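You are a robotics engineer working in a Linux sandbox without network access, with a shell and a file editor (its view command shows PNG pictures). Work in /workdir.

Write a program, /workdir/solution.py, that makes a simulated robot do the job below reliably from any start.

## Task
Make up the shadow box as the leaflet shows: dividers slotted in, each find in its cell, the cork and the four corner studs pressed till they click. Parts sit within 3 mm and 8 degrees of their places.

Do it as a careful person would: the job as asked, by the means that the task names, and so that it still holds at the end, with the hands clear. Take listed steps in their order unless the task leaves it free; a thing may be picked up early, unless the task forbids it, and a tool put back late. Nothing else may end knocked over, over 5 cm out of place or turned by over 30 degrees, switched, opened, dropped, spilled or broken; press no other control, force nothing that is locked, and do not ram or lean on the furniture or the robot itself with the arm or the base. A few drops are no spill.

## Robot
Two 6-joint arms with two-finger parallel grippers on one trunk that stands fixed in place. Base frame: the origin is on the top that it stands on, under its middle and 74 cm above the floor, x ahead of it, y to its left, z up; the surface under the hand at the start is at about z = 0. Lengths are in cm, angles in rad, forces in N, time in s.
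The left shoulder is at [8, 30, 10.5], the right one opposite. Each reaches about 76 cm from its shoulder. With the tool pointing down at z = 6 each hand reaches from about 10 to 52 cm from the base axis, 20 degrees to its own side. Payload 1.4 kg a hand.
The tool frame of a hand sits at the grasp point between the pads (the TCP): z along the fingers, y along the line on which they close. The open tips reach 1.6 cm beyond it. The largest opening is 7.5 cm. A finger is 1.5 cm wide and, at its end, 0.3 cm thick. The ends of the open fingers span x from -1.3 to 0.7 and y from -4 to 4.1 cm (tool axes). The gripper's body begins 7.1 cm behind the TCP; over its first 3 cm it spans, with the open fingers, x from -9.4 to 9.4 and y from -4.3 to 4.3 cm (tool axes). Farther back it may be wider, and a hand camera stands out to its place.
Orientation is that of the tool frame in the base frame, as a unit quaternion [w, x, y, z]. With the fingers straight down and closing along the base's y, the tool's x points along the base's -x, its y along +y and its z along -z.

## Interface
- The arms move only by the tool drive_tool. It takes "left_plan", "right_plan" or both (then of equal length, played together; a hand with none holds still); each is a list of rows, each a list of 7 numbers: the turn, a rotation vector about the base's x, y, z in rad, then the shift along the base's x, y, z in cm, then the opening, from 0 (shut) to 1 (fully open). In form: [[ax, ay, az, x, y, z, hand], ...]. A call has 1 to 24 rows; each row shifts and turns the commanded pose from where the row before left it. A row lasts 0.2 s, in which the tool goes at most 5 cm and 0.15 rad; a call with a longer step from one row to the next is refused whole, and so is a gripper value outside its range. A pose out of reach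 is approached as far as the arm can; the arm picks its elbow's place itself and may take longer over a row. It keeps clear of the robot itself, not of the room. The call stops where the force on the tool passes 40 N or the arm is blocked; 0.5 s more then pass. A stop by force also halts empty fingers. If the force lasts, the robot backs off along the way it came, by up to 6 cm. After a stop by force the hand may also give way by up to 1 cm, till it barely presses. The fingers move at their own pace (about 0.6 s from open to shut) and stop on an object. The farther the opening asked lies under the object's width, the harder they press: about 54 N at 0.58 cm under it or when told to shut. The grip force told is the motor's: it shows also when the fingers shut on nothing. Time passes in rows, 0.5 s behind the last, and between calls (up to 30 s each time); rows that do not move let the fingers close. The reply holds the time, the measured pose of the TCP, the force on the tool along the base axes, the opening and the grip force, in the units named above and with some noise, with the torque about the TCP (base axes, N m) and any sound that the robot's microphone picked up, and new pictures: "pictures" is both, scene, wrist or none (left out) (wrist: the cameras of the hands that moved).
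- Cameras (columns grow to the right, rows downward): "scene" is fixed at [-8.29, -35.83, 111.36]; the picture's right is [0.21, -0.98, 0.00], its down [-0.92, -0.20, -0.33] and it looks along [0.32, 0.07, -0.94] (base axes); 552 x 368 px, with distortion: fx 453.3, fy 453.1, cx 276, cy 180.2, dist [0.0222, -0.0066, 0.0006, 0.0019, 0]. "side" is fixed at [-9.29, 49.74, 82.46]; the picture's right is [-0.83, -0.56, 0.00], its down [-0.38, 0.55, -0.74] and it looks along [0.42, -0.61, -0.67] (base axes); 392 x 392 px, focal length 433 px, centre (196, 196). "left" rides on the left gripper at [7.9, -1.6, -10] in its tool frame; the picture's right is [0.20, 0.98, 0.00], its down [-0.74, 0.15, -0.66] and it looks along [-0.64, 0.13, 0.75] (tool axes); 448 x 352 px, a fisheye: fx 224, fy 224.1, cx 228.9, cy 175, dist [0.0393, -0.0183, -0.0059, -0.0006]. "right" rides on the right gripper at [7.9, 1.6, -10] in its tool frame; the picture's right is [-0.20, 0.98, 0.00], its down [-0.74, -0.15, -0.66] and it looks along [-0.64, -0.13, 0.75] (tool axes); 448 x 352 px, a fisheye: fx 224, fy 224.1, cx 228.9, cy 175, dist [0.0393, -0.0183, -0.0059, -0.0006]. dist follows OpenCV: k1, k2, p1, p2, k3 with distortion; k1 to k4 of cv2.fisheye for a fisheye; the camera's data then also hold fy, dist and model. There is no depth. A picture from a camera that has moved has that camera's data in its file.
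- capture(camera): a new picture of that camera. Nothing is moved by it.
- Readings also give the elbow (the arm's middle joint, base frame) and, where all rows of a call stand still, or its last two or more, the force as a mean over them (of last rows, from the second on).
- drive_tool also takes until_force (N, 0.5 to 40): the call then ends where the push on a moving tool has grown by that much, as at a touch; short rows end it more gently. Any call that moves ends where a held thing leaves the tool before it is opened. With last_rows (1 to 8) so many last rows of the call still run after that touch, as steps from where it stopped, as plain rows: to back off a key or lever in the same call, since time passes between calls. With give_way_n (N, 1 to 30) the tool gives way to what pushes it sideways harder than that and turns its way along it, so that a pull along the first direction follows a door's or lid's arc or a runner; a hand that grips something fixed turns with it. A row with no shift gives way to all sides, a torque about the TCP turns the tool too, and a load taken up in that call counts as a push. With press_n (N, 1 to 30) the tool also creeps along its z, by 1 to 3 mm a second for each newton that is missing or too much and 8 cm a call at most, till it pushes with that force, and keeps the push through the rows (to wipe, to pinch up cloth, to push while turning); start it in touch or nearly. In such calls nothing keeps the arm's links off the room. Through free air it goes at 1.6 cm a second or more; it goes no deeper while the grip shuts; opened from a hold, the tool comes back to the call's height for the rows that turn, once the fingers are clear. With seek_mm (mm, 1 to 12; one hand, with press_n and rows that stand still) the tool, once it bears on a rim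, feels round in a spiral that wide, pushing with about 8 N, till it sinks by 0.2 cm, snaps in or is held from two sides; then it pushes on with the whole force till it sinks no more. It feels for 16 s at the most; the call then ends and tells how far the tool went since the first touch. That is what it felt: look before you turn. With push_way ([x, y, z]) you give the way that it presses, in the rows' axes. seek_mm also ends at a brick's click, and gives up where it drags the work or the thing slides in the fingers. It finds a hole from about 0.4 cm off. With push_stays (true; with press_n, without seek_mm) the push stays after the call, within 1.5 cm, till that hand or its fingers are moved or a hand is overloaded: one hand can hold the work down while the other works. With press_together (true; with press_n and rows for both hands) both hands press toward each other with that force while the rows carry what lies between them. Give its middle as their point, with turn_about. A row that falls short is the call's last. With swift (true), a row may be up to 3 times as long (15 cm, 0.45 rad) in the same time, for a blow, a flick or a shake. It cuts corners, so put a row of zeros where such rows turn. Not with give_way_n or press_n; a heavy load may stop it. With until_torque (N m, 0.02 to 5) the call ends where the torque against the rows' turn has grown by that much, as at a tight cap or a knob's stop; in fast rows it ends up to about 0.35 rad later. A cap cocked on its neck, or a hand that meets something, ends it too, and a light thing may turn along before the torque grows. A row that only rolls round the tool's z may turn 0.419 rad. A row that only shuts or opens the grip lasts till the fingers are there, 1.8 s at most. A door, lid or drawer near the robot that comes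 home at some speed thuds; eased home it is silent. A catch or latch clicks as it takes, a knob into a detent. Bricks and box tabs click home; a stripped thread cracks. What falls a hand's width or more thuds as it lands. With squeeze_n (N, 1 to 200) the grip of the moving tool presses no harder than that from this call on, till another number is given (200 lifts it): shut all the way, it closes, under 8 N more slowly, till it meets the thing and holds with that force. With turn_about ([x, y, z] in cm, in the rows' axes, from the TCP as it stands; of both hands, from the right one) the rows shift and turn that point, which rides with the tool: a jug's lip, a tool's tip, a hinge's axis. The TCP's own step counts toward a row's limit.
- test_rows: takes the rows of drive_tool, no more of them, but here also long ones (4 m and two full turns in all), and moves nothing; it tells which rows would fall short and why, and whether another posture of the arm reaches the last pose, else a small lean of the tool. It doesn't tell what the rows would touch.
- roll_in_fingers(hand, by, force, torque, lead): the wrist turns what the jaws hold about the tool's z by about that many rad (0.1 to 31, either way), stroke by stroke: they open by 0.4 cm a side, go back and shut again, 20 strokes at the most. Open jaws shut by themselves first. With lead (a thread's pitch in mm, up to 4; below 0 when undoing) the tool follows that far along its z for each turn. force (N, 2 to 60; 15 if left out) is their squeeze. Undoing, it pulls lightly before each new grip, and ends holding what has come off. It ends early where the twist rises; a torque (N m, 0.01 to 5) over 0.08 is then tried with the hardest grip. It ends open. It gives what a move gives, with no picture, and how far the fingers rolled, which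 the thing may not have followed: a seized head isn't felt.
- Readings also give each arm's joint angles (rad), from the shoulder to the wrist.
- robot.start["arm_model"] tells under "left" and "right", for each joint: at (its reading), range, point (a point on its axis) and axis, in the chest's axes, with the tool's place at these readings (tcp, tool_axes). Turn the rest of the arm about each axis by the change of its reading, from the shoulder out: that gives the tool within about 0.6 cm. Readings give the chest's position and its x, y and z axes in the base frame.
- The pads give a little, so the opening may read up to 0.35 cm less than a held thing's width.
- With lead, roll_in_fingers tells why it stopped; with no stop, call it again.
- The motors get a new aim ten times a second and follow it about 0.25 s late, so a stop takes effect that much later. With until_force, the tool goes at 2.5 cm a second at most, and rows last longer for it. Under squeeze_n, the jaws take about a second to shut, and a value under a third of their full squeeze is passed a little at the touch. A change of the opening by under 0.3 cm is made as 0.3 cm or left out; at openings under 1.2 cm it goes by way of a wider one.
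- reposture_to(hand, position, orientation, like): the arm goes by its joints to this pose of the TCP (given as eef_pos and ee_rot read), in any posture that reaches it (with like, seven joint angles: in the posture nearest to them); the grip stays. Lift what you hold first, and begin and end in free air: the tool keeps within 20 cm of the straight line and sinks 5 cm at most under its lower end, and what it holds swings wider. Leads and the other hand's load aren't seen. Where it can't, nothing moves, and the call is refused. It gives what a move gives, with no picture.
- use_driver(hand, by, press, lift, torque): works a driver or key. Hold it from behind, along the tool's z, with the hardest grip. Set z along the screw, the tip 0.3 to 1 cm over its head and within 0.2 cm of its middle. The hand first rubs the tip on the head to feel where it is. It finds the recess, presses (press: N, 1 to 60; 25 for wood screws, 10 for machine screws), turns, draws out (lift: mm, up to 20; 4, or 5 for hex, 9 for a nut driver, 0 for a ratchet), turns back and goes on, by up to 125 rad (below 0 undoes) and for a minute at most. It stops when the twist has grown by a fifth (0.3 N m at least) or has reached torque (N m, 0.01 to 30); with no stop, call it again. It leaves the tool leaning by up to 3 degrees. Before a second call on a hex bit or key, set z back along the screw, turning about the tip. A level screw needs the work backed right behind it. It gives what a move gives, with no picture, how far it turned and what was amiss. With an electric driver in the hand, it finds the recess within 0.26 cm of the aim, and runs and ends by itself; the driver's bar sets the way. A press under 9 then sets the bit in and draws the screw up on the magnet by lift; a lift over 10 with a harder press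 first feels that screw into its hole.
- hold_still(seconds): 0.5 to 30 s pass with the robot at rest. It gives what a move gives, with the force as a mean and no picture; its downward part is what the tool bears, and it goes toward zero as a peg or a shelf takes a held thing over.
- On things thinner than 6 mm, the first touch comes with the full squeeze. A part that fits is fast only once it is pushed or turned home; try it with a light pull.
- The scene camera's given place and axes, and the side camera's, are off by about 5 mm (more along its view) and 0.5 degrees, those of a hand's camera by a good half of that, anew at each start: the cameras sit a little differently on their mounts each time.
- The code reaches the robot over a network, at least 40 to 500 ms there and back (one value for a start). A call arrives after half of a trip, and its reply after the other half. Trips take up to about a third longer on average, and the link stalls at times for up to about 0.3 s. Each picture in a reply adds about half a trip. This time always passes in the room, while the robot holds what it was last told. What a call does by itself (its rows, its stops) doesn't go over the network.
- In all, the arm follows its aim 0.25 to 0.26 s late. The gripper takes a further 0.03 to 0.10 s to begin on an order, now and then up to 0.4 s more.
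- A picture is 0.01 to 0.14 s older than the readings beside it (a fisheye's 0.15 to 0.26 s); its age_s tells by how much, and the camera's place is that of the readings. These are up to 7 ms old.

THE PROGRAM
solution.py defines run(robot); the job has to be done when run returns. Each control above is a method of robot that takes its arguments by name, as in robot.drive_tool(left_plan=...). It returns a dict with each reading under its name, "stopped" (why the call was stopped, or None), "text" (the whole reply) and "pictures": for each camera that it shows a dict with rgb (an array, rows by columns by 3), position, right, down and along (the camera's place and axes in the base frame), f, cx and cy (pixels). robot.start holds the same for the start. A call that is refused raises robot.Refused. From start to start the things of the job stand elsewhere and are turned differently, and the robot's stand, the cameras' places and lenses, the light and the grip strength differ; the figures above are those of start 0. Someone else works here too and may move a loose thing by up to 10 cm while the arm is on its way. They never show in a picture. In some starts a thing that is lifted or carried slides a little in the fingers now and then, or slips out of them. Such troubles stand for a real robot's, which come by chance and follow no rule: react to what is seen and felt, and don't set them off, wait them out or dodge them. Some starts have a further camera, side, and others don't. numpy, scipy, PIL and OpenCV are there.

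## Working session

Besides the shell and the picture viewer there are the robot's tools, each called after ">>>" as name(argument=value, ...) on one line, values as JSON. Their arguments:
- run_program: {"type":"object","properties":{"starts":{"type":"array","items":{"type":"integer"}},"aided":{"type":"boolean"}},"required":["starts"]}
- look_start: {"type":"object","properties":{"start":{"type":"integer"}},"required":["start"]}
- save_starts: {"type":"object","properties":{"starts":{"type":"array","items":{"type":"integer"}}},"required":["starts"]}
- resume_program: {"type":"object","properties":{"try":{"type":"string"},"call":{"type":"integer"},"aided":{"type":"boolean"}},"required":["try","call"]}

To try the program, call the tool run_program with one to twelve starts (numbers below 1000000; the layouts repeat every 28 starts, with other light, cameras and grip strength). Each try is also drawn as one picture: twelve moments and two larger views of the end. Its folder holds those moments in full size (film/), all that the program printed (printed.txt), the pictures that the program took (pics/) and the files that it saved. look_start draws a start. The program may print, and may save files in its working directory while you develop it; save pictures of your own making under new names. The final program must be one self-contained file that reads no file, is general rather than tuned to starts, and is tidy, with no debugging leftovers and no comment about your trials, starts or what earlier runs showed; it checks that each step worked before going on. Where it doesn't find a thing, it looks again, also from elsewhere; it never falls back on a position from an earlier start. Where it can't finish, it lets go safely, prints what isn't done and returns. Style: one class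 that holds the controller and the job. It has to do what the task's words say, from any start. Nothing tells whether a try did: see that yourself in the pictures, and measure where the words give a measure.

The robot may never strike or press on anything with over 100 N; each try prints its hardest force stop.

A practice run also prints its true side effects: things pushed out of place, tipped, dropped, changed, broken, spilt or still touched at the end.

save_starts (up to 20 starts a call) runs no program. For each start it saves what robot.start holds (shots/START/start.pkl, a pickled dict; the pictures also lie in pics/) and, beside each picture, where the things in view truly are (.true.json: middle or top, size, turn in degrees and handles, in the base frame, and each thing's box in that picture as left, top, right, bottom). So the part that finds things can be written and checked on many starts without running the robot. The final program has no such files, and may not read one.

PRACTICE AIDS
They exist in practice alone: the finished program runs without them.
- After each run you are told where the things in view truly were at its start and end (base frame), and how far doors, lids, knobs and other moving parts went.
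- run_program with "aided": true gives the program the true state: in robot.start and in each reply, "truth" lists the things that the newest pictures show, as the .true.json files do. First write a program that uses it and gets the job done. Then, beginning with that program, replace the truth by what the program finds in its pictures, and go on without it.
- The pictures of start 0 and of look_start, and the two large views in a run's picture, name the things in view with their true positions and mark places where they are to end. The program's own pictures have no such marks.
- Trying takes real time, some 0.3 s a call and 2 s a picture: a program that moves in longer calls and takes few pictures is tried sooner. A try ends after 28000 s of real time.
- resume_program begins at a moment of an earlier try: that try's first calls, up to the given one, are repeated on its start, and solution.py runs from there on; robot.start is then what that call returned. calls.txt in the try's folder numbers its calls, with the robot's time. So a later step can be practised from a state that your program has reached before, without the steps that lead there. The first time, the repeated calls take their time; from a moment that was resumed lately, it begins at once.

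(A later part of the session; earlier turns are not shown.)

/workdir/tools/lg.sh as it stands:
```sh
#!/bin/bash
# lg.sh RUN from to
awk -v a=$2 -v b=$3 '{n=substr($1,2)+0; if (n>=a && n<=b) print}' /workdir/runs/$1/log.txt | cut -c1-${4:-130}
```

>>> run_program(starts=[178,179,181,163,164,165,166,205,203,188,182,195])

```text
start 178: the program ran to its end; ended at 1124 s after 646 calls; force stops 0; side effects: none; picture: runs/033_start178/film.png
truly, at the start (base frame, cm): shadow box middle [27.8, -1.0, 2.1], turned -88.0 degrees; red spool middle [25.5, -18.8, 1.4], turned 42.0 degrees; teal spool middle [11.5, -38.2, 1.4], turned 143.0 degrees; tiny bottle middle [23.4, -24.5, 1.6], turned 38.0 degrees; large cog middle [12.5, -15.6, 0.4], turned -145.0 degrees; small cog middle [27.7, -35.0, 0.4], turned -80.0 degrees; large disc bead middle [39.3, -31.0, 0.4], turned -16.0 degrees; small disc bead middle [44.3, -24.7, 0.4], turned -90.0 degrees; domino middle [35.4, -42.6, 0.5], turned 144.0 degrees; resin mask middle [16.1, -27.8, 0.5], turned -1.0 degrees; thimble middle [31.5, -23.6, 1.1], turned 122.0 degrees; long divider middle [21.5, 28.3, 1.8], turned -90.0 degrees; short divider middle [26.0, 28.3, 1.8], turned -90.0 degrees; short divider middle [30.5, 28.3, 1.8], turned -90.0 degrees; short divider middle [35.0, 28.3, 1.8], turned -90.0 degrees; cork middle [48.1, -27.6, 0.7], turned 90.0 degrees
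truly, at the end (base frame, cm): shadow box middle [27.8, -1.0, 2.1], turned -88.0 degrees; red spool middle [30.6, 8.1, 2.0], turned 73.0 degrees; teal spool middle [24.9, -10.2, 2.0], turned 145.0 degrees; tiny bottle middle [31.0, -3.9, 2.2], turned 100.0 degrees; large cog middle [31.2, -9.9, 2.6], turned -112.0 degrees; small cog middle [31.3, -9.9, 3.4], turned -14.0 degrees; large disc bead middle [24.3, 7.8, 2.6], turned 31.0 degrees; small disc bead middle [24.2, 7.9, 3.4], turned 34.0 degrees; domino middle [24.5, 1.9, 2.7], turned 93.0 degrees; resin mask middle [30.8, 2.2, 2.9], turned -88.0 degrees; thimble middle [24.8, -4.2, 2.7], turned 110.0 degrees; long divider middle [27.7, -1.0, 1.9], turned -88.0 degrees; short divider middle [27.6, 5.1, 1.9], turned 2.0 degrees; short divider middle [28.0, -7.0, 1.9], turned 2.0 degrees; short divider middle [27.8, -1.0, 1.9], turned 2.0 degrees; cork middle [31.0, -3.9, 3.9], turned -144.0 degrees
missing 0 [] unseen [] loose []

start 179: the program ran to its end; ended at 515 s after 223 calls; force stops 0; side effects: none; picture: runs/033_start179/film.png
truly, at the start (base frame, cm): shadow box middle [27.0, -0.9, 2.1], turned -94.0 degrees; red spool middle [29.3, -45.9, 1.4], turned -128.0 degrees; teal spool middle [16.1, -21.4, 1.4], turned 142.0 degrees; tiny bottle middle [40.6, -30.3, 1.6], turned 152.0 degrees; large cog middle [24.5, -29.1, 0.4], turned -19.0 degrees; small cog middle [13.4, -7.4, 0.4], turned -55.0 degrees; large disc bead middle [45.2, 2.1, 0.4], turned -117.0 degrees; small disc bead middle [18.9, -44.5, 0.4], turned 126.0 degrees; domino middle [5.4, -7.1, 0.5], turned 117.0 degrees; resin mask middle [31.9, -37.1, 0.5], turned -49.0 degrees; thimble middle [16.5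, -36.9, 1.1], turned -19.0 degrees; long divider middle [21.5, 28.3, 1.8], turned -90.0 degrees; short divider middle [26.0, 28.3, 1.8], turned -90.0 degrees; short divider middle [30.5, 28.3, 1.8], turned -90.0 degrees; short divider middle [35.0, 28.3, 1.8], turned -90.0 degrees; cork middle [16.8, -28.3, 0.7], turned 85.0 degrees
truly, at the end (base frame, cm): shadow box middle [27.0, -0.9, 2.1], turned -94.0 degrees; red spool middle [29.3, -45.9, 1.4], turned -128.0 degrees; teal spool middle [16.1, -21.4, 1.4], turned 142.0 degrees; tiny bottle middle [40.6, -30.3, 1.6], turned 152.0 degrees; large cog middle [24.5, -29.1, 0.4], turned -19.0 degrees; small cog middle [13.4, -7.4, 0.4], turned -55.0 degrees; large disc bead middle [45.2, 2.1, 0.4], turned -117.0 degrees; small disc bead middle [18.9, -44.5, 0.4], turned 126.0 degrees; domino middle [5.4, -7.1, 0.5], turned 117.0 degrees; resin mask middle [31.8, -37.2, 0.5], turned -49.0 degrees; thimble middle [16.5, -36.9, 1.1], turned -19.0 degrees; long divider middle [39.8, -38.8, 0.8], turned -176.0 degrees; short divider middle [26.0, 28.3, 1.8], turned -90.0 degrees; short divider middle [30.5, 28.3, 1.8], turned -90.0 degrees; short divider middle [35.0, 28.3, 1.8], turned -90.0 degrees; cork middle [16.8, -28.3, 0.7], turned 85.0 degrees
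missing 19 ['long divider'] unseen [] loose []

start 181: the program ran to its end; ended at 1280 s after 669 calls; force stops 0; side effects: none; picture: runs/033_start181/film.png
truly, at the start (base frame, cm): shadow box middle [26.8, -8.5, 2.1], turned -90.0 degrees; red spool middle [15.1, -24.3, 1.4], turned -34.0 degrees; teal spool middle [35.8, -50.3, 1.4], turned 167.0 degrees; tiny bottle middle [36.7, -33.7, 1.6], turned 13.0 degrees; large cog middle [41.2, -27.2, 0.4], turned 75.0 degrees; small cog middle [42.4, -51.2, 0.4], turned 133.0 degrees; large disc bead middle [14.2, -16.1, 0.4], turned -49.0 degrees; small disc bead middle [31.5, -26.2, 0.4], turned 64.0 degrees; domino middle [38.9, -0.4, 0.5], turned 132.0 degrees; resin mask middle [31.7, -40.5, 0.5], turned 27.0 degrees; thimble middle [42.4, -33.4, 1.1], turned -137.0 degrees; long divider middle [21.5, 18.3, 1.8], turned -90.0 degrees; short divider middle [26.0, 18.3, 1.8], turned -90.0 degrees; short divider middle [30.5, 18.3, 1.8], turned -90.0 degrees; short divider middle [35.0, 18.3, 1.8], turned -90.0 degrees; cork middle [23.9, -45.7, 0.7], turned 130.0 degrees
truly, at the end (base frame, cm): shadow box middle [26.7, -8.4, 2.1], turned -90.0 degrees; red spool middle [29.9, 0.6, 2.0], turned 147.0 degrees; teal spool middle [23.5, -17.4, 2.0], turned -163.0 degrees; tiny bottle middle [29.9, -11.4, 2.2], turned 28.0 degrees; large cog middle [29.8, -17.4, 2.6], turned 116.0 degrees; small cog middle [29.8, -17.5, 3.4], turned 127.0 degrees; large disc bead middle [23.6, 0.6, 2.6], turned -65.0 degrees; small disc bead middle [23.7, 0.6, 3.4], turned 93.0 degrees; domino middle [23.6, -5.4, 2.7], turned 89.0 degrees; resin mask middle [29.9, -5.4, 2.9], turned -91.0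 degrees; thimble middle [23.5, -11.5, 2.7], turned -138.0 degrees; long divider middle [26.7, -8.4, 1.9], turned -90.0 degrees; short divider middle [26.8, -2.4, 1.9], turned 0.0 degrees; short divider middle [26.7, -14.4, 1.9], turned 180.0 degrees; short divider middle [26.7, -8.4, 1.9], turned 0.0 degrees; cork middle [29.9, -11.4, 3.9], turned -158.0 degrees
missing 0 [] unseen [] loose []

start 163: the program ran to its end; ended at 766 s after 451 calls; force stops 0; side effects: none; picture: runs/033_start163/film.png
truly, at the start (base frame, cm): shadow box middle [28.0, 0.0, 2.1], turned -90.0 degrees; red spool middle [23.4, -32.0, 1.4], turned -180.0 degrees; teal spool middle [35.7, -30.6, 1.4], turned -148.0 degrees; tiny bottle middle [38.8, -13.5, 1.6], turned 17.0 degrees; large cog middle [40.0, -0.3, 0.4], turned 26.0 degrees; small cog middle [9.4, -11.9, 0.4], turned 156.0 degrees; large disc bead middle [13.3, -46.7, 0.4], turned -137.0 degrees; small disc bead middle [22.3, -22.4, 0.4], turned 68.0 degrees; domino middle [33.3, -18.1, 0.5], turned 86.0 degrees; resin mask middle [36.6, -37.2, 0.5], turned -164.0 degrees; thimble middle [13.2, -5.5, 1.1], turned -106.0 degrees; long divider middle [21.5, 28.3, 1.8], turned -90.0 degrees; short divider middle [26.0, 28.3, 1.8], turned -90.0 degrees; short divider middle [30.5, 28.3, 1.8], turned -90.0 degrees; short divider middle [35.0, 28.3, 1.8], turned -90.0 degrees; cork middle [30.9, -26.7, 0.7], turned -129.0 degrees
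truly, at the end (base frame, cm): shadow box middle [28.0, 0.0, 2.1], turned -90.0 degrees; red spool middle [31.1, 9.0, 2.0], turned -169.0 degrees; teal spool middle [24.9, -9.0, 2.0], turned -148.0 degrees; tiny bottle middle [31.2, -3.0, 2.2], turned 76.0 degrees; large cog middle [31.1, -9.0, 2.6], turned 39.0 degrees; small cog middle [31.2, -9.0, 3.4], turned 127.0 degrees; large disc bead middle [24.9, 8.9, 2.6], turned 11.0 degrees; small disc bead middle [24.9, 9.0, 3.4], turned 112.0 degrees; domino middle [24.9, 3.0, 2.7], turned 90.0 degrees; resin mask middle [31.2, 3.0, 2.9], turned -90.0 degrees; thimble middle [24.9, -3.1, 2.7], turned 178.0 degrees; long divider middle [28.0, 0.0, 1.9], turned -90.0 degrees; short divider middle [28.1, 6.0, 1.9], turned 0.0 degrees; short divider middle [28.0, 0.0, 1.9], turned 0.0 degrees; short divider middle [28.0, -6.0, 1.9], turned 0.0 degrees; cork middle [31.2, -3.0, 3.9], turned -86.0 degrees
missing 0 [] unseen [] loose []

start 164: the program ran to its end; ended at 1009 s after 525 calls; force stops 0; side effects: none; picture: runs/033_start164/film.png
truly, at the start (base frame, cm): shadow box middle [31.0, 9.2, 2.1], turned -165.0 degrees; red spool middle [7.6, -5.7, 1.4], turned -179.0 degrees; teal spool middle [34.6, -35.3, 1.4], turned 61.0 degrees; tiny bottle middle [28.0, -27.1, 1.6], turned -170.0 degrees; large cog middle [5.0, -15.7, 0.4], turned 15.0 degrees; small cog middle [17.0, -35.3, 0.4], turned 18.0 degrees; large disc bead middle [36.9, -28.6, 0.4], turned -81.0 degrees; small disc bead middle [39.9, -34.3, 0.4], turned -43.0 degrees; domino middle [26.2, -18.2, 0.5], turned -154.0 degrees; resin mask middle [35.1, -12.1, 0.5], turned -79.0 degrees; thimble middle [31.2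, 26.4, 1.1], turned -143.0 degrees; long divider middle [23.0, 38.5, 1.8], turned -94.0 degrees; short divider middle [26.0, 38.3, 1.8], turned -90.0 degrees; short divider middle [30.5, 38.3, 1.8], turned -90.0 degrees; short divider middle [35.0, 38.3, 1.8], turned -90.0 degrees; cork middle [25.6, -5.6, 0.7], turned 168.0 degrees
truly, at the end (base frame, cm): shadow box middle [31.0, 9.2, 2.1], turned -165.0 degrees; red spool middle [40.5, 8.5, 2.0], turned -77.0 degrees; teal spool middle [21.5, 10.0, 2.0], turned 179.0 degrees; tiny bottle middle [29.0, 5.4, 2.2], turned -173.0 degrees; large cog middle [23.1, 3.8, 2.6], turned 14.0 degrees; small cog middle [23.2, 3.9, 3.4], turned -92.0 degrees; large disc bead middle [38.9, 14.5, 2.6], turned -68.0 degrees; small disc bead middle [38.9, 14.5, 3.4], turned 31.0 degrees; domino middle [33.1, 13.0, 2.7], turned -166.0 degrees; resin mask middle [34.7, 7.0, 2.9], turned -165.0 degrees; thimble middle [27.3, 11.6, 2.7], turned 156.0 degrees; long divider middle [31.0, 9.2, 1.9], turned -165.0 degrees; short divider middle [25.2, 7.7, 1.9], turned 105.0 degrees; short divider middle [31.0, 9.2, 1.9], turned 105.0 degrees; short divider middle [36.8, 10.8, 1.9], turned 105.0 degrees; cork middle [29.0, 5.4, 3.9], turned -136.0 degrees
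missing 0 [] unseen [] loose []

start 165: the program ran to its end; ended at 1129 s after 527 calls; force stops 0; side effects: none; picture: runs/033_start165/film.png
truly, at the start (base frame, cm): shadow box middle [31.4, 12.4, 2.1], turned -93.0 degrees; red spool middle [34.0, -22.4, 1.4], turned -61.0 degrees; teal spool middle [44.7, -17.5, 1.4], turned -4.0 degrees; tiny bottle middle [32.6, -4.2, 1.6], turned -90.0 degrees; large cog middle [24.3, -18.1, 0.4], turned -58.0 degrees; small cog middle [45.3, 0.8, 0.4], turned 105.0 degrees; large disc bead middle [24.0, -10.8, 0.4], turned -92.0 degrees; small disc bead middle [35.6, -30.3, 0.4], turned 128.0 degrees; domino middle [18.7, 5.6, 0.5], turned 149.0 degrees; resin mask middle [11.3, 10.3, 0.5], turned -10.0 degrees; thimble middle [13.5, -9.7, 1.1], turned 145.0 degrees; long divider middle [21.5, 38.3, 1.8], turned -90.0 degrees; short divider middle [26.0, 38.3, 1.8], turned -90.0 degrees; short divider middle [30.5, 38.3, 1.8], turned -90.0 degrees; short divider middle [35.0, 38.3, 1.8], turned -90.0 degrees; cork middle [29.5, -9.1, 0.7], turned -109.0 degrees
truly, at the end (base frame, cm): shadow box middle [31.4, 12.4, 2.1], turned -93.0 degrees; red spool middle [35.1, 21.2, 2.0], turned -3.0 degrees; teal spool middle [27.8, 3.5, 2.0], turned 38.0 degrees; tiny bottle middle [34.5, 9.3, 2.2], turned -48.0 degrees; large cog middle [34.1, 3.2, 2.6], turned -41.0 degrees; small cog middle [34.2, 3.3, 3.4], turned 49.0 degrees; large disc bead middle [28.7, 21.6, 2.6], turned -36.0 degrees; small disc bead middle [28.7, 21.6, 3.4], turned -176.0 degrees; domino middle [28.5, 15.6, 2.7], turned -93.0 degrees; resin mask middle [4.5, 16.2, 0.5], turned -24.0 degrees; thimble middle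 [28.1, 9.7, 2.7], turned -83.0 degrees; long divider middle [31.4, 12.5, 1.9], turned 87.0 degrees; short divider middle [31.1, 6.5, 1.9], turned 177.0 degrees; short divider middle [31.5, 12.5, 1.9], turned 177.0 degrees; short divider middle [31.8, 18.5, 1.9], turned 177.0 degrees; cork middle [34.5, 9.3, 3.9], turned -82.0 degrees
missing 5 ['mask'] unseen [] loose []

start 166: the program ran to its end; ended at 931 s after 487 calls; force stops 0; side effects: none; picture: runs/033_start166/film.png
truly, at the start (base frame, cm): shadow box middle [24.0, 9.9, 2.1], turned -89.0 degrees; red spool middle [26.8, -8.1, 1.4], turned 56.0 degrees; teal spool middle [30.4, -22.2, 1.4], turned 118.0 degrees; tiny bottle middle [31.2, -11.8, 1.6], turned -9.0 degrees; large cog middle [22.3, -30.3, 0.4], turned 64.0 degrees; small cog middle [8.4, -12.6, 0.4], turned 30.0 degrees; large disc bead middle [42.6, -6.3, 0.4], turned -30.0 degrees; small disc bead middle [45.8, -22.7, 0.4], turned 149.0 degrees; domino middle [41.0, 1.8, 0.5], turned 91.0 degrees; resin mask middle [37.0, -7.1, 0.5], turned -13.0 degrees; thimble middle [9.6, 0.5, 1.1], turned -130.0 degrees; long divider middle [21.5, 38.3, 1.8], turned -90.0 degrees; short divider middle [26.0, 38.3, 1.8], turned -90.0 degrees; short divider middle [30.5, 38.3, 1.8], turned -90.0 degrees; short divider middle [35.0, 38.3, 1.8], turned -90.0 degrees; cork middle [43.0, -28.7, 0.7], turned -3.0 degrees
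truly, at the end (base frame, cm): shadow box middle [24.0, 9.9, 2.1], turned -89.0 degrees; red spool middle [27.0, 19.0, 2.0], turned 82.0 degrees; teal spool middle [21.1, 0.8, 2.0], turned 106.0 degrees; tiny bottle middle [27.3, 7.0, 2.2], turned -53.0 degrees; large cog middle [27.4, 0.9, 2.6], turned 169.0 degrees; small cog middle [27.4, 1.0, 3.4], turned 21.0 degrees; large disc bead middle [20.7, 18.8, 2.6], turned 31.0 degrees; small disc bead middle [20.8, 18.9, 3.4], turned -134.0 degrees; domino middle [20.8, 12.9, 2.7], turned 91.0 degrees; resin mask middle [27.1, 13.1, 2.9], turned -89.0 degrees; thimble middle [21.0, 6.8, 2.7], turned -173.0 degrees; long divider middle [24.0, 9.9, 1.9], turned 91.0 degrees; short divider middle [24.2, 4.0, 1.9], turned -179.0 degrees; short divider middle [24.1, 10.0, 1.9], turned -179.0 degrees; short divider middle [24.0, 16.0, 1.9], turned -179.0 degrees; cork middle [27.3, 7.0, 3.9], turned -3.0 degrees
missing 0 [] unseen [] loose []

start 205: the program ran to its end; ended at 918 s after 500 calls; force stops 0; side effects: none; picture: runs/033_start205/film.png
truly, at the start (base frame, cm): shadow box middle [20.9, 9.0, 2.1], turned -17.0 degrees; red spool middle [21.8, -31.1, 1.4], turned 143.0 degrees; teal spool middle [39.1, -9.8, 1.4], turned -49.0 degrees; tiny bottle middle [41.1, 4.7, 1.6], turned -20.0 degrees; large cog middle [11.8, -14.8, 0.4], turned -74.0 degrees; small cog middle [35.0, -15.8, 0.4], turned -75.0 degrees; large disc bead middle [29.7, -16.7, 0.4], turned 20.0 degrees; small disc bead middle [43.8, -16.1, 0.4], turned 45.0 degrees; domino middle [42.7, -32.0, 0.5], turned -132.0 degrees; resin mask middle [30.1, -9.6, 0.5], turned 177.0 degrees; thimble middle [21.4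, -4.6, 1.1], turned 6.0 degrees; long divider middle [23.3, 38.5, 1.8], turned -93.0 degrees; short divider middle [26.0, 38.3, 1.8], turned -90.0 degrees; short divider middle [30.5, 38.3, 1.8], turned -90.0 degrees; short divider middle [35.0, 38.3, 1.8], turned -90.0 degrees; cork middle [30.5, -29.0, 0.7], turned -151.0 degrees
truly, at the end (base frame, cm): shadow box middle [20.9, 9.0, 2.1], turned -17.0 degrees; red spool middle [13.3, 14.7, 2.0], turned -104.0 degrees; teal spool middle [28.5, 3.2, 2.0], turned -53.0 degrees; tiny bottle middle [24.8, 11.1, 2.2], turned -8.0 degrees; large cog middle [30.4, 9.4, 2.6], turned -43.0 degrees; small cog middle [30.5, 9.3, 3.4], turned -53.0 degrees; large disc bead middle [11.4, 8.6, 2.6], turned 104.0 degrees; small disc bead middle [11.4, 8.7, 3.4], turned -152.0 degrees; domino middle [17.1, 6.9, 2.7], turned -17.0 degrees; resin mask middle [19.1, 12.9, 2.9], turned -17.0 degrees; thimble middle [22.9, 5.1, 2.7], turned 17.0 degrees; long divider middle [20.9, 9.0, 1.9], turned 163.0 degrees; short divider middle [20.9, 9.0, 1.9], turned 73.0 degrees; short divider middle [15.2, 10.8, 1.9], turned 73.0 degrees; short divider middle [26.6, 7.2, 1.9], turned 72.0 degrees; cork middle [24.8, 11.1, 3.9], turned 161.0 degrees
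missing 0 [] unseen [] loose []

start 203: the program ran to its end; ended at 925 s after 496 calls; force stops 0; side effects: none; picture: runs/033_start203/film.png
truly, at the start (base frame, cm): shadow box middle [28.0, -20.0, 2.1], turned -90.0 degrees; red spool middle [6.7, -45.7, 1.4], turned -161.0 degrees; teal spool middle [38.9, -43.8, 1.4], turned -140.0 degrees; tiny bottle middle [44.1, -20.3, 1.6], turned 162.0 degrees; large cog middle [17.5, -62.3, 0.4], turned 90.0 degrees; small cog middle [34.8, -37.5, 0.4], turned -108.0 degrees; large disc bead middle [35.0, -65.8, 0.4], turned -121.0 degrees; small disc bead middle [22.7, -44.8, 0.4], turned -12.0 degrees; domino middle [17.0, -21.3, 0.5], turned -159.0 degrees; resin mask middle [33.6, -55.2, 0.5], turned 0.0 degrees; thimble middle [20.1, -37.2, 1.1], turned 103.0 degrees; long divider middle [21.5, 8.3, 1.8], turned -90.0 degrees; short divider middle [26.0, 8.3, 1.8], turned -90.0 degrees; short divider middle [30.5, 8.3, 1.8], turned -90.0 degrees; short divider middle [35.0, 8.3, 1.8], turned -90.0 degrees; cork middle [42.1, -65.7, 0.7], turned 109.0 degrees
truly, at the end (base frame, cm): shadow box middle [28.0, -20.0, 2.1], turned -90.0 degrees; red spool middle [31.2, -11.0, 2.0], turned -35.0 degrees; teal spool middle [24.9, -29.0, 2.0], turned -123.0 degrees; tiny bottle middle [31.2, -23.0, 2.2], turned 177.0 degrees; large cog middle [31.1, -29.0, 2.6], turned 116.0 degrees; small cog middle [31.1, -29.0, 3.4], turned -53.0 degrees; large disc bead middle [24.9, -11.0, 2.6], turned -30.0 degrees; small disc bead middle [24.9, -11.1, 3.4], turned 65.0 degrees; domino middle [24.9, -17.0, 2.7], turned 90.0 degrees; resin mask middle [31.2, -17.1, 2.9], turned -90.0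 degrees; thimble middle [24.8, -23.0, 2.7], turned 167.0 degrees; long divider middle [28.0, -20.0, 1.9], turned -90.0 degrees; short divider middle [28.0, -26.0, 1.9], turned -180.0 degrees; short divider middle [28.0, -14.0, 1.9], turned 180.0 degrees; short divider middle [28.0, -20.0, 1.9], turned 180.0 degrees; cork middle [31.2, -23.0, 3.9], turned 157.0 degrees
missing 0 [] unseen [] loose []

start 188: the program ran to its end; ended at 1085 s after 547 calls; force stops 0; side effects: none; picture: runs/033_start188/film.png
truly, at the start (base frame, cm): shadow box middle [22.7, -13.4, 2.1], turned -90.0 degrees; red spool middle [12.9, -36.4, 1.4], turned 11.0 degrees; teal spool middle [41.2, -52.2, 1.4], turned 143.0 degrees; tiny bottle middle [37.2, -7.4, 1.6], turned -112.0 degrees; large cog middle [4.6, -17.1, 0.4], turned -90.0 degrees; small cog middle [34.5, -28.3, 0.4], turned 12.0 degrees; large disc bead middle [33.1, -39.1, 0.4], turned -67.0 degrees; small disc bead middle [40.6, -32.3, 0.4], turned -123.0 degrees; domino middle [0.7, -46.7, 0.5], turned 76.0 degrees; resin mask middle [21.1, -33.0, 0.5], turned -41.0 degrees; thimble middle [44.7, -46.5, 1.1], turned -39.0 degrees; long divider middle [16.5, 13.3, 1.8], turned -90.0 degrees; short divider middle [21.0, 13.3, 1.8], turned -90.0 degrees; short divider middle [25.5, 13.3, 1.8], turned -90.0 degrees; short divider middle [30.0, 13.3, 1.8], turned -90.0 degrees; cork middle [36.4, -32.6, 0.7], turned -121.0 degrees
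truly, at the end (base frame, cm): shadow box middle [22.7, -13.4, 2.1], turned -90.0 degrees; red spool middle [25.9, -4.5, 2.0], turned 72.0 degrees; teal spool middle [19.5, -22.4, 2.0], turned 134.0 degrees; tiny bottle middle [25.8, -16.5, 2.2], turned -67.0 degrees; large cog middle [25.9, -22.5, 2.6], turned -166.0 degrees; small cog middle [25.8, -22.4, 3.4], turned 56.0 degrees; large disc bead middle [19.6, -4.4, 2.6], turned 38.0 degrees; small disc bead middle [19.6, -4.5, 3.4], turned -63.0 degrees; domino middle [19.6, -10.4, 2.7], turned -90.0 degrees; resin mask middle [25.8, -10.4, 2.9], turned -91.0 degrees; thimble middle [19.6, -16.5, 2.7], turned 35.0 degrees; long divider middle [22.7, -13.4, 1.9], turned -90.0 degrees; short divider middle [22.8, -7.4, 1.9], turned 0.0 degrees; short divider middle [22.6, -19.4, 1.9], turned 180.0 degrees; short divider middle [22.7, -13.5, 1.9], turned 180.0 degrees; cork middle [25.8, -16.5, 3.9], turned -76.0 degrees
missing 0 [] unseen [] loose []

start 182: the program ran to its end; ended at 936 s after 552 calls; force stops 0; side effects: none; picture: runs/033_start182/film.png
truly, at the start (base frame, cm): shadow box middle [29.6, -9.7, 2.1], turned -95.0 degrees; red spool middle [40.3, -47.5, 1.4], turned -173.0 degrees; teal spool middle [11.0, -41.1, 1.4], turned -116.0 degrees; tiny bottle middle [35.6, -42.0, 1.6], turned -34.0 degrees; large cog middle [29.1, -44.1, 0.4], turned -140.0 degrees; small cog middle [16.9, -19.8, 0.4], turned -88.0 degrees; large disc bead middle [40.9, -41.2, 0.4], turned -88.0 degrees; small disc bead middle [40.1, -28.2, 0.4], turned 114.0 degrees; domino middle [9.1, -5.2, 0.5], turned -49.0 degrees; resin mask middle [7.8, -16.3, 0.5], turned 67.0 degrees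; thimble middle [29.9, -50.3, 1.1], turned -51.0 degrees; long divider middle [23.3, 18.3, 1.8], turned -88.0 degrees; short divider middle [26.0, 18.3, 1.8], turned -90.0 degrees; short divider middle [30.5, 18.3, 1.8], turned -90.0 degrees; short divider middle [35.0, 18.3, 1.8], turned -90.0 degrees; cork middle [15.4, -41.2, 0.7], turned -152.0 degrees
truly, at the end (base frame, cm): shadow box middle [29.6, -9.7, 2.1], turned -95.0 degrees; red spool middle [33.5, -1.0, 2.0], turned -151.0 degrees; teal spool middle [25.7, -18.4, 2.0], turned -110.0 degrees; tiny bottle middle [32.5, -13.0, 2.2], turned 79.0 degrees; large cog middle [31.9, -19.0, 2.6], turned -43.0 degrees; small cog middle [31.9, -19.0, 3.4], turned -165.0 degrees; large disc bead middle [27.3, -0.4, 2.6], turned 10.0 degrees; small disc bead middle [27.3, -0.5, 3.4], turned 92.0 degrees; domino middle [26.7, -6.4, 2.7], turned -95.0 degrees; resin mask middle [33.0, -7.0, 2.9], turned -95.0 degrees; thimble middle [26.1, -12.5, 2.7], turned -8.0 degrees; long divider middle [29.5, -9.7, 1.9], turned -95.0 degrees; short divider middle [30.1, -3.7, 1.9], turned -5.0 degrees; short divider middle [29.0, -15.7, 1.9], turned 175.0 degrees; short divider middle [29.6, -9.7, 1.9], turned -5.0 degrees; cork middle [32.5, -13.0, 3.9], turned -38.0 degrees
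missing 0 [] unseen [] loose []

start 195: the program ran to its end; ended at 926 s after 499 calls; force stops 0; side effects: none; picture: runs/033_start195/film.png
truly, at the start (base frame, cm): shadow box middle [26.0, -26.3, 2.1], turned -56.0 degrees; red spool middle [67.6, -31.7, 1.4], turned -66.0 degrees; teal spool middle [48.7, -27.6, 1.4], turned -65.0 degrees; tiny bottle middle [49.5, -10.4, 1.6], turned 75.0 degrees; large cog middle [68.4, -38.3, 0.4], turned 117.0 degrees; small cog middle [62.5, -25.6, 0.4], turned -141.0 degrees; large disc bead middle [47.1, -33.6, 0.4], turned 56.0 degrees; small disc bead middle [45.1, -13.2, 0.4], turned 163.0 degrees; domino middle [35.0, -14.4, 0.5], turned -169.0 degrees; resin mask middle [39.6, -48.3, 0.5], turned -16.0 degrees; thimble middle [63.9, -42.1, 1.1], turned 135.0 degrees; long divider middle [10.4, 0.8, 1.8], turned -48.0 degrees; short divider middle [12.5, 3.0, 1.8], turned -45.0 degrees; short divider middle [15.7, 6.2, 1.8], turned -45.0 degrees; short divider middle [18.9, 9.4, 1.8], turned -45.0 degrees; cork middle [41.2, -37.8, 0.7], turned -13.0 degrees
truly, at the end (base frame, cm): shadow box middle [26.0, -26.4, 2.1], turned -56.0 degrees; red spool middle [23.5, -17.1, 2.0], turned -4.0 degrees; teal spool middle [28.4, -35.6, 2.0], turned -78.0 degrees; tiny bottle middle [30.3, -27.1, 2.2], turned 77.0 degrees; large cog middle [33.7, -32.0, 2.6], turned 154.0 degrees; small cog middle [33.6, -32.1, 3.4], turned -162.0 degrees; large disc bead middle [18.3, -20.7, 2.6], turned 138.0 degrees; small disc bead middle [18.3, -20.7, 3.4], turned 166.0 degrees; domino middle [21.7, -25.6, 2.7], turned 124.0 degrees; resin mask middle [26.9, -22.2, 2.9], turned -56.0 degrees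; thimble middle [25.0, -30.7, 2.7], turned 90.0 degrees; long divider middle [26.0, -26.4, 1.9], turned -56.0 degrees; short divider middle [29.3, -31.4, 1.9], turned -146.0 degrees; short divider middle [25.9, -26.4, 1.9], turned -146.0 degrees; short divider middle [22.6, -21.4, 1.9], turned -146.0 degrees; cork middle [30.3, -27.1, 3.9], turned 34.0 degrees
missing 0 [] unseen [] loose []
```

```bash
cd /workdir; cp -r src src_033; python tools/sum.py 033 165 179 | sed 's/ w[0-9.]*\/[0-9.]* lead/ lead/' | cut -c1-200 | tail -26; tools/lg.sh 033_start179 70 112 125 | grep -v "box share" | tail -32
```

```text
== 033_start165
 #117 short divider left lean 0 hold 1.5 cost 1.1 lead 0 gap 17.1 from [36 38] to [33 18] | w
 #142 bottle left lean 10  cost 1.3 lead 0 gap 12.5 from [33 -4] to [35 9] | w; slid; taps2
 #382 mask right lean 38  cost 4.5 lead 0 gap 2.4 from [12 10] to [36 15] | close False 0.0 8.8; pick False
 #395 mask right lean 38  cost 6.5 lead 0 gap 2.0 from [12 11] to [36 15] | LOOK_AGAIN; pick False
 #403 None | LOOK_EVERYWHERE; STOCK missing []
   (+4 more)
== 033_start179
 #49 long divider left lean 0 hold 1.5 cost 1.4 lead 0 gap 5.1 from [21 28] to [27 -1] | SQUARE_UP; SET_DOWN; taps1
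 #96 long divider right lean 10 hold -4.4 cost 1.5 lead 0 gap 9.1 from [39 -38] to [27 -1] | w; w; insert False; SQUARE_UP; w; w; insert False; SQUARE_UP; w; w; insert False; SQUARE_UP; deliver -> Fal
 #187 long divider right lean 10 hold -4.2 cost 1.1 lead 0 gap 10.7 from [39 -38] to [27 -2] | LOOK_AGAIN; pick False
   (+4 more)
#80 t178   regrip -> True 
#81 t180  glide rise  err [0.02 -0.14 -0.52] F [-0 -1 -2] 
#81 t180 SQUARE_UP
#84 t185  settle True n 1 err [-0.01 0.06 -0.00] 
#85 t189  glide square_up 13 err [0.19 0.03 0.62] F [-1 1 18] 
#86 t190  glide ease  err [-0.03 -0.03 0.19] F [-4 2 1] 
#87 t192  settle True n 1 err [0.09 -0.11 -0.05] 
#88 t193  glide feel_table  err [0.11 -0.09 1.32] F [1 -0 9] 
#88 t193  table 0.77
#89 t195  glide rise  err [-0.23 0.05 -0.41] F [-3 2 -0] 
#89 t195  BLOCKED excess 0.77 
#89 t195   square_up -> None 
#89 t195 SET_DOWN
#91 t196  held merit 0.55 0.59 [0.03 0.02 0.01] [-2 -2 1]  
#92 t200  settle True n 1 err [-0.06 0.02 0.04] 
#93 t201  glide feel_table  err [0.14 -0.04 0.62] F [2 0 5] 
#93 t201  table 0.07
#94 t202  glide ease  err [-0.01 -0.01 0.04] F [0 0 2] 
#96 t205  glide rise  err [-0.16 -0.04 -0.43] F [-0 -0 -1] 
#96 t205   set_down -> True 
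#96 t205 PLAN long divider right lean 10 hold -4.4 cost 1.5 w0.4/2.4 lead 0 gap 9.1 from [39 -38] to [27 -1] 
#98 t207  measure long divider 0.80 [0.75 -0.04 -0.07 0.01]
#98 t207  measure bottle 0.85 [-0.25 0.19 -0.24 -0.00]
#99 t209  settle True n 1 err [0.04 0.07 -0.00] 
#102 t213  settle True n 2 err [0.00 0.04 0.03] 
#103 t215  close True 0.32 57.7 [-0.02 0.00 -0.01]
#104 t217  glide rise  err [-0.06 -0.03 -0.66] F [-1 -0 -1] 
#104 t217  held merit 0.57 0.59 [0.05 0.01 0.03] [-2 -5 14]  
#104 t217 pick True
#106 t222  held merit 0.72 [-0.02 -0.03 0.03] [-0 -7 -2]  
#107 t226  settle True n 1 err [-0.01 -0.00 -0.08] miss [0.00 -0.07 2.85] 7
#108 t226  held merit 0.77 [0.01 -0.01 0.03] [-1 -6 -2]  miss [-0.04 -0.16 2.76] 9
```

```bash
cd /workdir; ls; wc -l src/*; cat tools/build.sh; ls runs | tail -15
```

```text
build
final.py
final_025.py
pics
runs
shots
solution.py
src
src_024
src_026
src_029
src_031
src_032
src_033
start0
tools
v
   106 src/a_geometry.py
   128 src/b_arm.py
   107 src/c_models.py
   146 src/d_vision.py
   226 src/e_things.py
   194 src/f_search.py
   462 src/m_job.py
   106 src/n_find.py
   129 src/o_plan.py
   138 src/p_pick.py
   276 src/q_put.py
   147 src/r_work.py
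  2165 total
#!/bin/bash
# the self-contained program
cd /workdir; cat src/[a-z]_*.py > final.py; python -m pyflakes final.py 2>/dev/null; python -c "import ast;ast.parse(open('final.py').read())"; wc final.py
032_start177
033_start163
033_start164
033_start165
033_start166
033_start178
033_start179
033_start181
033_start182
033_start188
033_start195
033_start203
033_start205
colours.pkl
guard.pkl
```

```bash
cd /workdir; cat src/o_plan.py; cat src/r_work.py
```

```text
    # ---- planning

    def stance(self, hand, part, where, grip):
        """The best way for the hand to stand at a part at this pose, spun as the part allows, or None.

        The hand comes from straight above or, where the robot's body is in the way, slantwise along the fingers' width.
        """
        kind, in_box, options = part.kind, self.in_box(where), []
        blank = self.blank_view(hand, grip.width) if in_box else None
        for spin in kind.spins:
            T = where @ spin @ grip.pose
            low = self.angles_for(hand, raised(T, -0.3))
            slack = guard_gap(low, grip.width + 1.3) if joint_margin(low) > 0.04 else -1
            for lead in (0, 3, -3) if slack > -0.5 else ():
                lift = np.array([lead * T[1, 1], -lead * T[0, 1], CARRY_HEIGHT - where[2, 3]])
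                high = self.angles_for(hand, shifted(T, lift + (0, 0, 0.3)))
                margin = min(joint_margin(low), joint_margin(high))
                least = min(slack, guard_gap(high, grip.width + 1.3)) if margin > 0.04 else -1
                if least > -0.5:
                    cost = 0.06 / margin + 0.15 * low[5] ** 2 + 0.5 * (low[4] - np.pi / 2) ** 2 + 3 * max(0.0, 1.5 - least) ** 2
                    cost += 0.1 * abs(lead) + sum(price for side, q, price in self.shunned if side == hand and norm(q - low) < 0.3)
                    if in_box:
                        cost += 0.3 / (0.03 + self.shows(T @ self.mount(hand), blank, apply(self.box(), CELL_POINTS)).mean())
                    options.append(Record(cost=cost, spin=spin, low=T, lift=lift, ends=(low, high), way_in=[low], tight=least < 1.5))
                if in_box or kind.racked or self.held or least > 1.2 or (margin <= 0.04 and slack > 3):
                    break
        best = None
        for option in sorted(options, key=lambda each: each.cost):
            if option.cost > (best.cost if best else UNREACHABLE):
                break
            gaps = np.min([self.clearances(hand, q, PARKED, loaded=False) for q in option.ends], 0)
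            if (gaps > LEAST_ROOM).all():
                self.fit_fingers(option, part, grip, in_box)
                option.cost += max(0.0, 1.5 - gaps.min()) + np.maximum(0.2 - gaps, 0) @ (0, 6, 2, 0, 0)
                option.cost += 0 if in_box else 3 * self.hidden_share(hand, option.low, kind, where)
                if kind.pressed and in_box:
                    give = self.give(hand, option.ends[0])
                    room = guard_gap(option.ends[0] - 22 * give, grip.width)
                    option.way_in.append(option.ends[0] - 18 * give)
                    option.cost += 25 * max(0.0, 18 * norm(give) - 0.2) + 3 * max(0.0, 0.5 - room) ** 2
                    option.cost += 5 * (norm(option.low[:2, 2]) > np.sin(25 * DEG))
                best = cheapest([best, option.cost < UNREACHABLE and option])
        return best

    def fit_fingers(self, stance, part, grip, in_box):
        """Give a stance the opening that best keeps the fingers off other things, and add what that costs."""
        choices, least = [], -0.15 if self.held else 0.05 if in_box else 0.2
        for spare, price in ((2.0, 3 * stance.tight), (1.3, 0.2), (0.8, 0.6)):
            fingers = apply(stance.low, finger_cloud(grip.width + spare))
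            if stance.lift[:2].any():
                fingers = np.vstack([fingers + stance.lift * share for share in (0, 0.2, 0.4)])
            gap = self.gap_to_things(fingers, part).min()
            choices.append((price + 3 * max(0.0, 0.45 - gap) if gap > least else UNREACHABLE, grip.width + spare))
            if gap > 0.45 and price < 1:
                break
        stance.cost, stance.opening = stance.cost + min(choices)[0], min(choices)[1]

    def hidden_share(self, hand, T, kind, where):
        """How much of a part the box hides from the camera of a tool at this pose."""
        back = inverse(self.box())
        return hides(BOX, (back @ T @ self.mount(hand))[:3, 3], apply(back @ where, kind.face[::3] * (1, 1, 0.7))).mean()

    def known_stance(self, hand, part, where, grip):
        key = hand, id(part), where.tobytes(), id(grip)
        if key not in self.stances:
            self.stances[key] = self.stance(hand, part, where, grip)
        return self.stances[key]

    def plans_between(self, part, source, targets, hands=HANDS):
        """The best plan that takes a part from the source pose to one of the target poses with one hand, or None."""
        best = None
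        for grip in GRIPS[part.kind.name]:
            if best and best.cost < grip.price + 1.5:
                break
            for hand in hands:
                pick = self.known_stance(hand, part, source, grip)
                if pick and not (best and best.cost < grip.price + pick.cost + 0.3):
                    for index, target in enumerate(targets):
                        put = self.known_stance(hand, part, target, grip)
                        best = cheapest([best, put and Record(
                            cost=grip.price + pick.cost + put.cost, part=part, hand=hand, pick=pick, width=grip.width,
                            grip=pick.spin @ grip.pose, index=index, target=target, seat=None)])
        return best

    def free_seats(self, kind):
        return [seat for seat in kind.goals if not any(part.seat is seat for part in self.parts)]

    def direct_plan(self, part, source):
        seats = self.free_seats(part.kind)
        plan = self.plans_between(part, source, [self.box() @ seat for seat in seats])
        if plan:
            plan.seat = seats[plan.index]
        return plan

    def free_spots(self, part):
        """Spots (x, y) on the table with room for the part and the fingers."""
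        spots = GRID[::2, ::2].reshape(-1, 2)
        spots = spots[self.open_table(spots, part.kind.radius + 2.5)]
        return spots[self.gap_to_things(np.c_[spots, np.full(len(spots), 0.25)], part) > min(5.9, part.kind.radius + 2.5)]

    def relay_plan(self, part):
        """A plan that sets a part down on the table where it can be taken on to its seat, or None."""
        kind, seat, spots = part.kind, self.box() @ self.free_seats(part.kind)[0], self.free_spots(part)
        options, plans = [], []
        for first in HANDS:
            for second in HANDS:
                ends = ((first, part.pose), (second, seat))
                reaches = [norm(where[:2, 3] - SHOULDER[hand][:2]) for hand, where in ends]
                strain = sum((np.maximum(reach - 42, 0) / 4) ** 2 + (norm(spots - SHOULDER[hand][:2], axis=1) - np.clip(reach, 28, 40)) ** 2 / 30
                             for (hand, _), reach in zip(ends, reaches))
                options += [(strain[i], first, spots[i]) for i in np.argsort(strain)[:12] if max(reaches) < 68]
        for _, hand, spot in sorted(options, key=lambda option: option[0]):
            for yaw in np.arange(0, kind.period, np.pi / 4) if kind.period > 1 else [0]:
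                where = flat_pose(*spot, yaw)
                plan = self.plans_between(part, part.pose, [where], [hand])
                onward = plan and self.direct_plan(part, where)
                if onward:
                    plan.cost += onward.cost + 1
                    plans.append(plan)
            if len(plans) > 8 or any(plan.cost < 7 for plan in plans):
                break
        return cheapest(plans)

    def plan_for(self, parts):
        """The best next move for one of these parts of one kind."""
        self.stances.clear()
        plan = cheapest(self.direct_plan(part, part.pose) for part in parts)
        return plan if plan and plan.cost < 7 else cheapest([plan, *map(self.relay_plan, parts)])

    # ---- the job

    def check_seat(self, part, view, box):
        """Whether a picture, in which the box has this pose, shows a part in its seat."""
        kind, expected = part.kind, inverse(view.camera) @ box @ part.seat
        spread = [0.2, 0.2, 0.05, 0.03, 0.03, 0.1 if kind.period else 1e-4]
        starts = [expected @ flat_pose(0, 0, kind.period * share) for share in ((0, -0.3, 0.3) if 0 < kind.period < 1 else (0,))]
        found = max((fit(view, kind.solid, expected, spread, (4, 3, 2, 1.5), start, self.others_in(view, part)) for start in starts),
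                    key=lambda each: each.share)
        upper = pose((0, 0, 0.6 * kind.height))
        miss = offset(expected @ upper, found.pose @ upper)
        return found.share * (0.5 + 0.5 * looks_like(kind, view, found.pose)) > 0.55 and norm(miss[:2]) < 0.27 and abs(miss[5]) < 0.11

    def inspect(self, parts, hand):
        """Check by sight that parts sit in their seats, from several places if need be.

        A part that shows elsewhere counts as loose again.
        """
        def outlooks():
            yield self.look(hand)
            for side in (hand, OTHER[hand]):
                self.park(OTHER[side])
                yield from filter(None, (self.look_from(side, q, FULL_OPENING) for q in self.box_views(side, 4)))

        views = []
        for view in outlooks():
            views.append(view)
            box = self.sight_box(view)
            for part in parts:
                part.confirmed = box is not None and self.check_seat(part, view, box)
            parts = [part for part in parts if not part.confirmed]
            if not parts:
                break
        for part in parts:
            seat, part.seat = part.seat, None
            if self.search([part], views, self.box() @ seat) < FOUND + 0.1:
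                part.pose = None if part.kind.racked else self.find_astray(part, self.box() @ seat, views)
                part.seat = seat if part.pose is None else None

    def find_astray(self, part, seat, views):
        """The pose of a part that two views show askew on its seat or beside it; else None."""
        found = [self.measure(part, view, seat, 2.5, np.pi) for view in self.sights_of(part.kind, seat, views)[:4]]
        places = [each.place for each in sorted(found, key=lambda each: -each.rating) if each.rating > FOUND]
        if sum(norm(place[:2, 3] - places[0][:2, 3]) < 0.4 for place in places) < 2:
            return None
        miss = min((abs(offset(seat @ spin, places[0])) for spin in part.kind.spins), key=lambda each: each[5])
        return levelled(places[0], seat[2, 3]) if norm(miss[:2]) > 0.35 or miss[5] > 0.12 else None

    def regrip(self, part, higher):
        """Take a seated part in the fingers, this much higher than usual, in a stance not used for that yet. Tells whether it is held."""
        self.stances.clear()
        expected = self.place_of(part)
        plan = self.plans_between(part, expected, [expected])
        view = plan and self.hover(plan.hand, plan.pick, plan.pick.opening)
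        box = self.sight_box(view) if view else None
        if box is None or norm(offset(expected, box @ part.seat)[:2]) > 1.5:
            return False
        self.shun(plan.hand, plan.pick, 10)
        where = raised(box @ part.seat, higher)
        if self.settle(plan.hand, where @ plan.grip, 0.12, upright=1) and self.close_on(plan, where):
            self.held.opening = plan.pick.opening
            return True
        self.drive(plan.hand, grip=plan.pick.opening)
        self.rise(plan.hand)
        return False

    def mend(self, part):
        """Press a part on again that hasn't clicked. Lift a divider out again that isn't seen to sit right."""
        for _ in range(5 * (part.seat is not None)):
            if part.kind.racked and not part.confirmed and self.regrip(part, 0.4):
                part.seat = None
                self.rise(self.held.hand, step=0.9)
                return self.square_up()
            if not part.home and self.regrip(part, 0.25):
                self.press(self.tool(self.held.hand))
                self.let_go(self.held.opening)
                part.home = bool(self.clicked)

    def install(self, kind):
        """Put all parts of a kind in their seats. Tells whether they are."""
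        for _ in range(4 + 3 * len(kind.goals)):
            parts = [part for part in self.parts if part.kind is kind and part.seat is None]
            if not parts:
                return True
            plan = self.approach([part for part in parts if part.pose is not None])
            if plan is None:
                for part in parts:
                    part.pose = None
                self.shunned.clear()
                self.look_everywhere()
            elif self.pick_up(plan):
                if plan.seat is None:
                    self.set_down(plan.target)
                elif self.deliver(plan.seat):
                    self.inspect([plan.part], plan.hand)
                    self.mend(plan.part)
            if self.held and self.holding() and not self.set_down() and self.holding():
                return False
            if self.held:
                self.lose()
        return all(part.seat is not None for part in self.parts if part.kind is kind)

    def make_up(self):
        """Take the leaflet's steps in their order, as far as they work, and look the result over."""
        self.survey()
        for _ in range(2):
            if not all(self.install(kind) for kind in KINDS):
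                return
            uppermost = {part.seat[:2].tobytes(): part for part in self.parts}
            self.inspect(list(uppermost.values()), min(HANDS, key=lambda hand: self.reading(hand)[2, 3]))
            if all(part.seat is not None for part in self.parts):
                return

    def wind_up(self):
        """Lower what is still held till it rests, let go of it, and take the hands away."""
        if self.held:
            hand = self.held.hand
            for _ in range(40):
                before = self.tool(hand)
                if not self.glide(hand, raised(before, -0.8), step=0.4, still=1) or self.tool(hand)[2, 3] > before[2, 3] - 0.2:
                    break
            self.let_go(self.held.width + 1.5)
        for hand in sorted(HANDS, key=lambda side: self.reading(side)[2, 3]) if self.table is not None else ():
            self.rise(hand)
            self.park(hand)

    def report(self):
        missing = [part.kind.name for part in self.parts if part.seat is None]
        unseen = [part.kind.name for part in self.parts if part.seat is not None and not part.confirmed]
        loose = [part.kind.name for part in self.parts if part.seat is not None and not part.home]
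        for names, fault in ((missing, "Not done, not in the box:"), (unseen, "Put in, but not seen to sit right:"),
                             (loose, "Put on, but not heard to click:")):
            if names:
                print(fault, ", ".join(names))
        if not (missing or unseen or loose):
            print("The shadow box is made up.")


def run(robot):
    job = ShadowBoxJob(robot)
    for stage in (job.make_up, job.wind_up):
        try:
            stage()
        except (robot.Refused, ArithmeticError, LookupError, TypeError, ValueError) as error:
            print("Had to stop:", repr(error))
    job.report()
```

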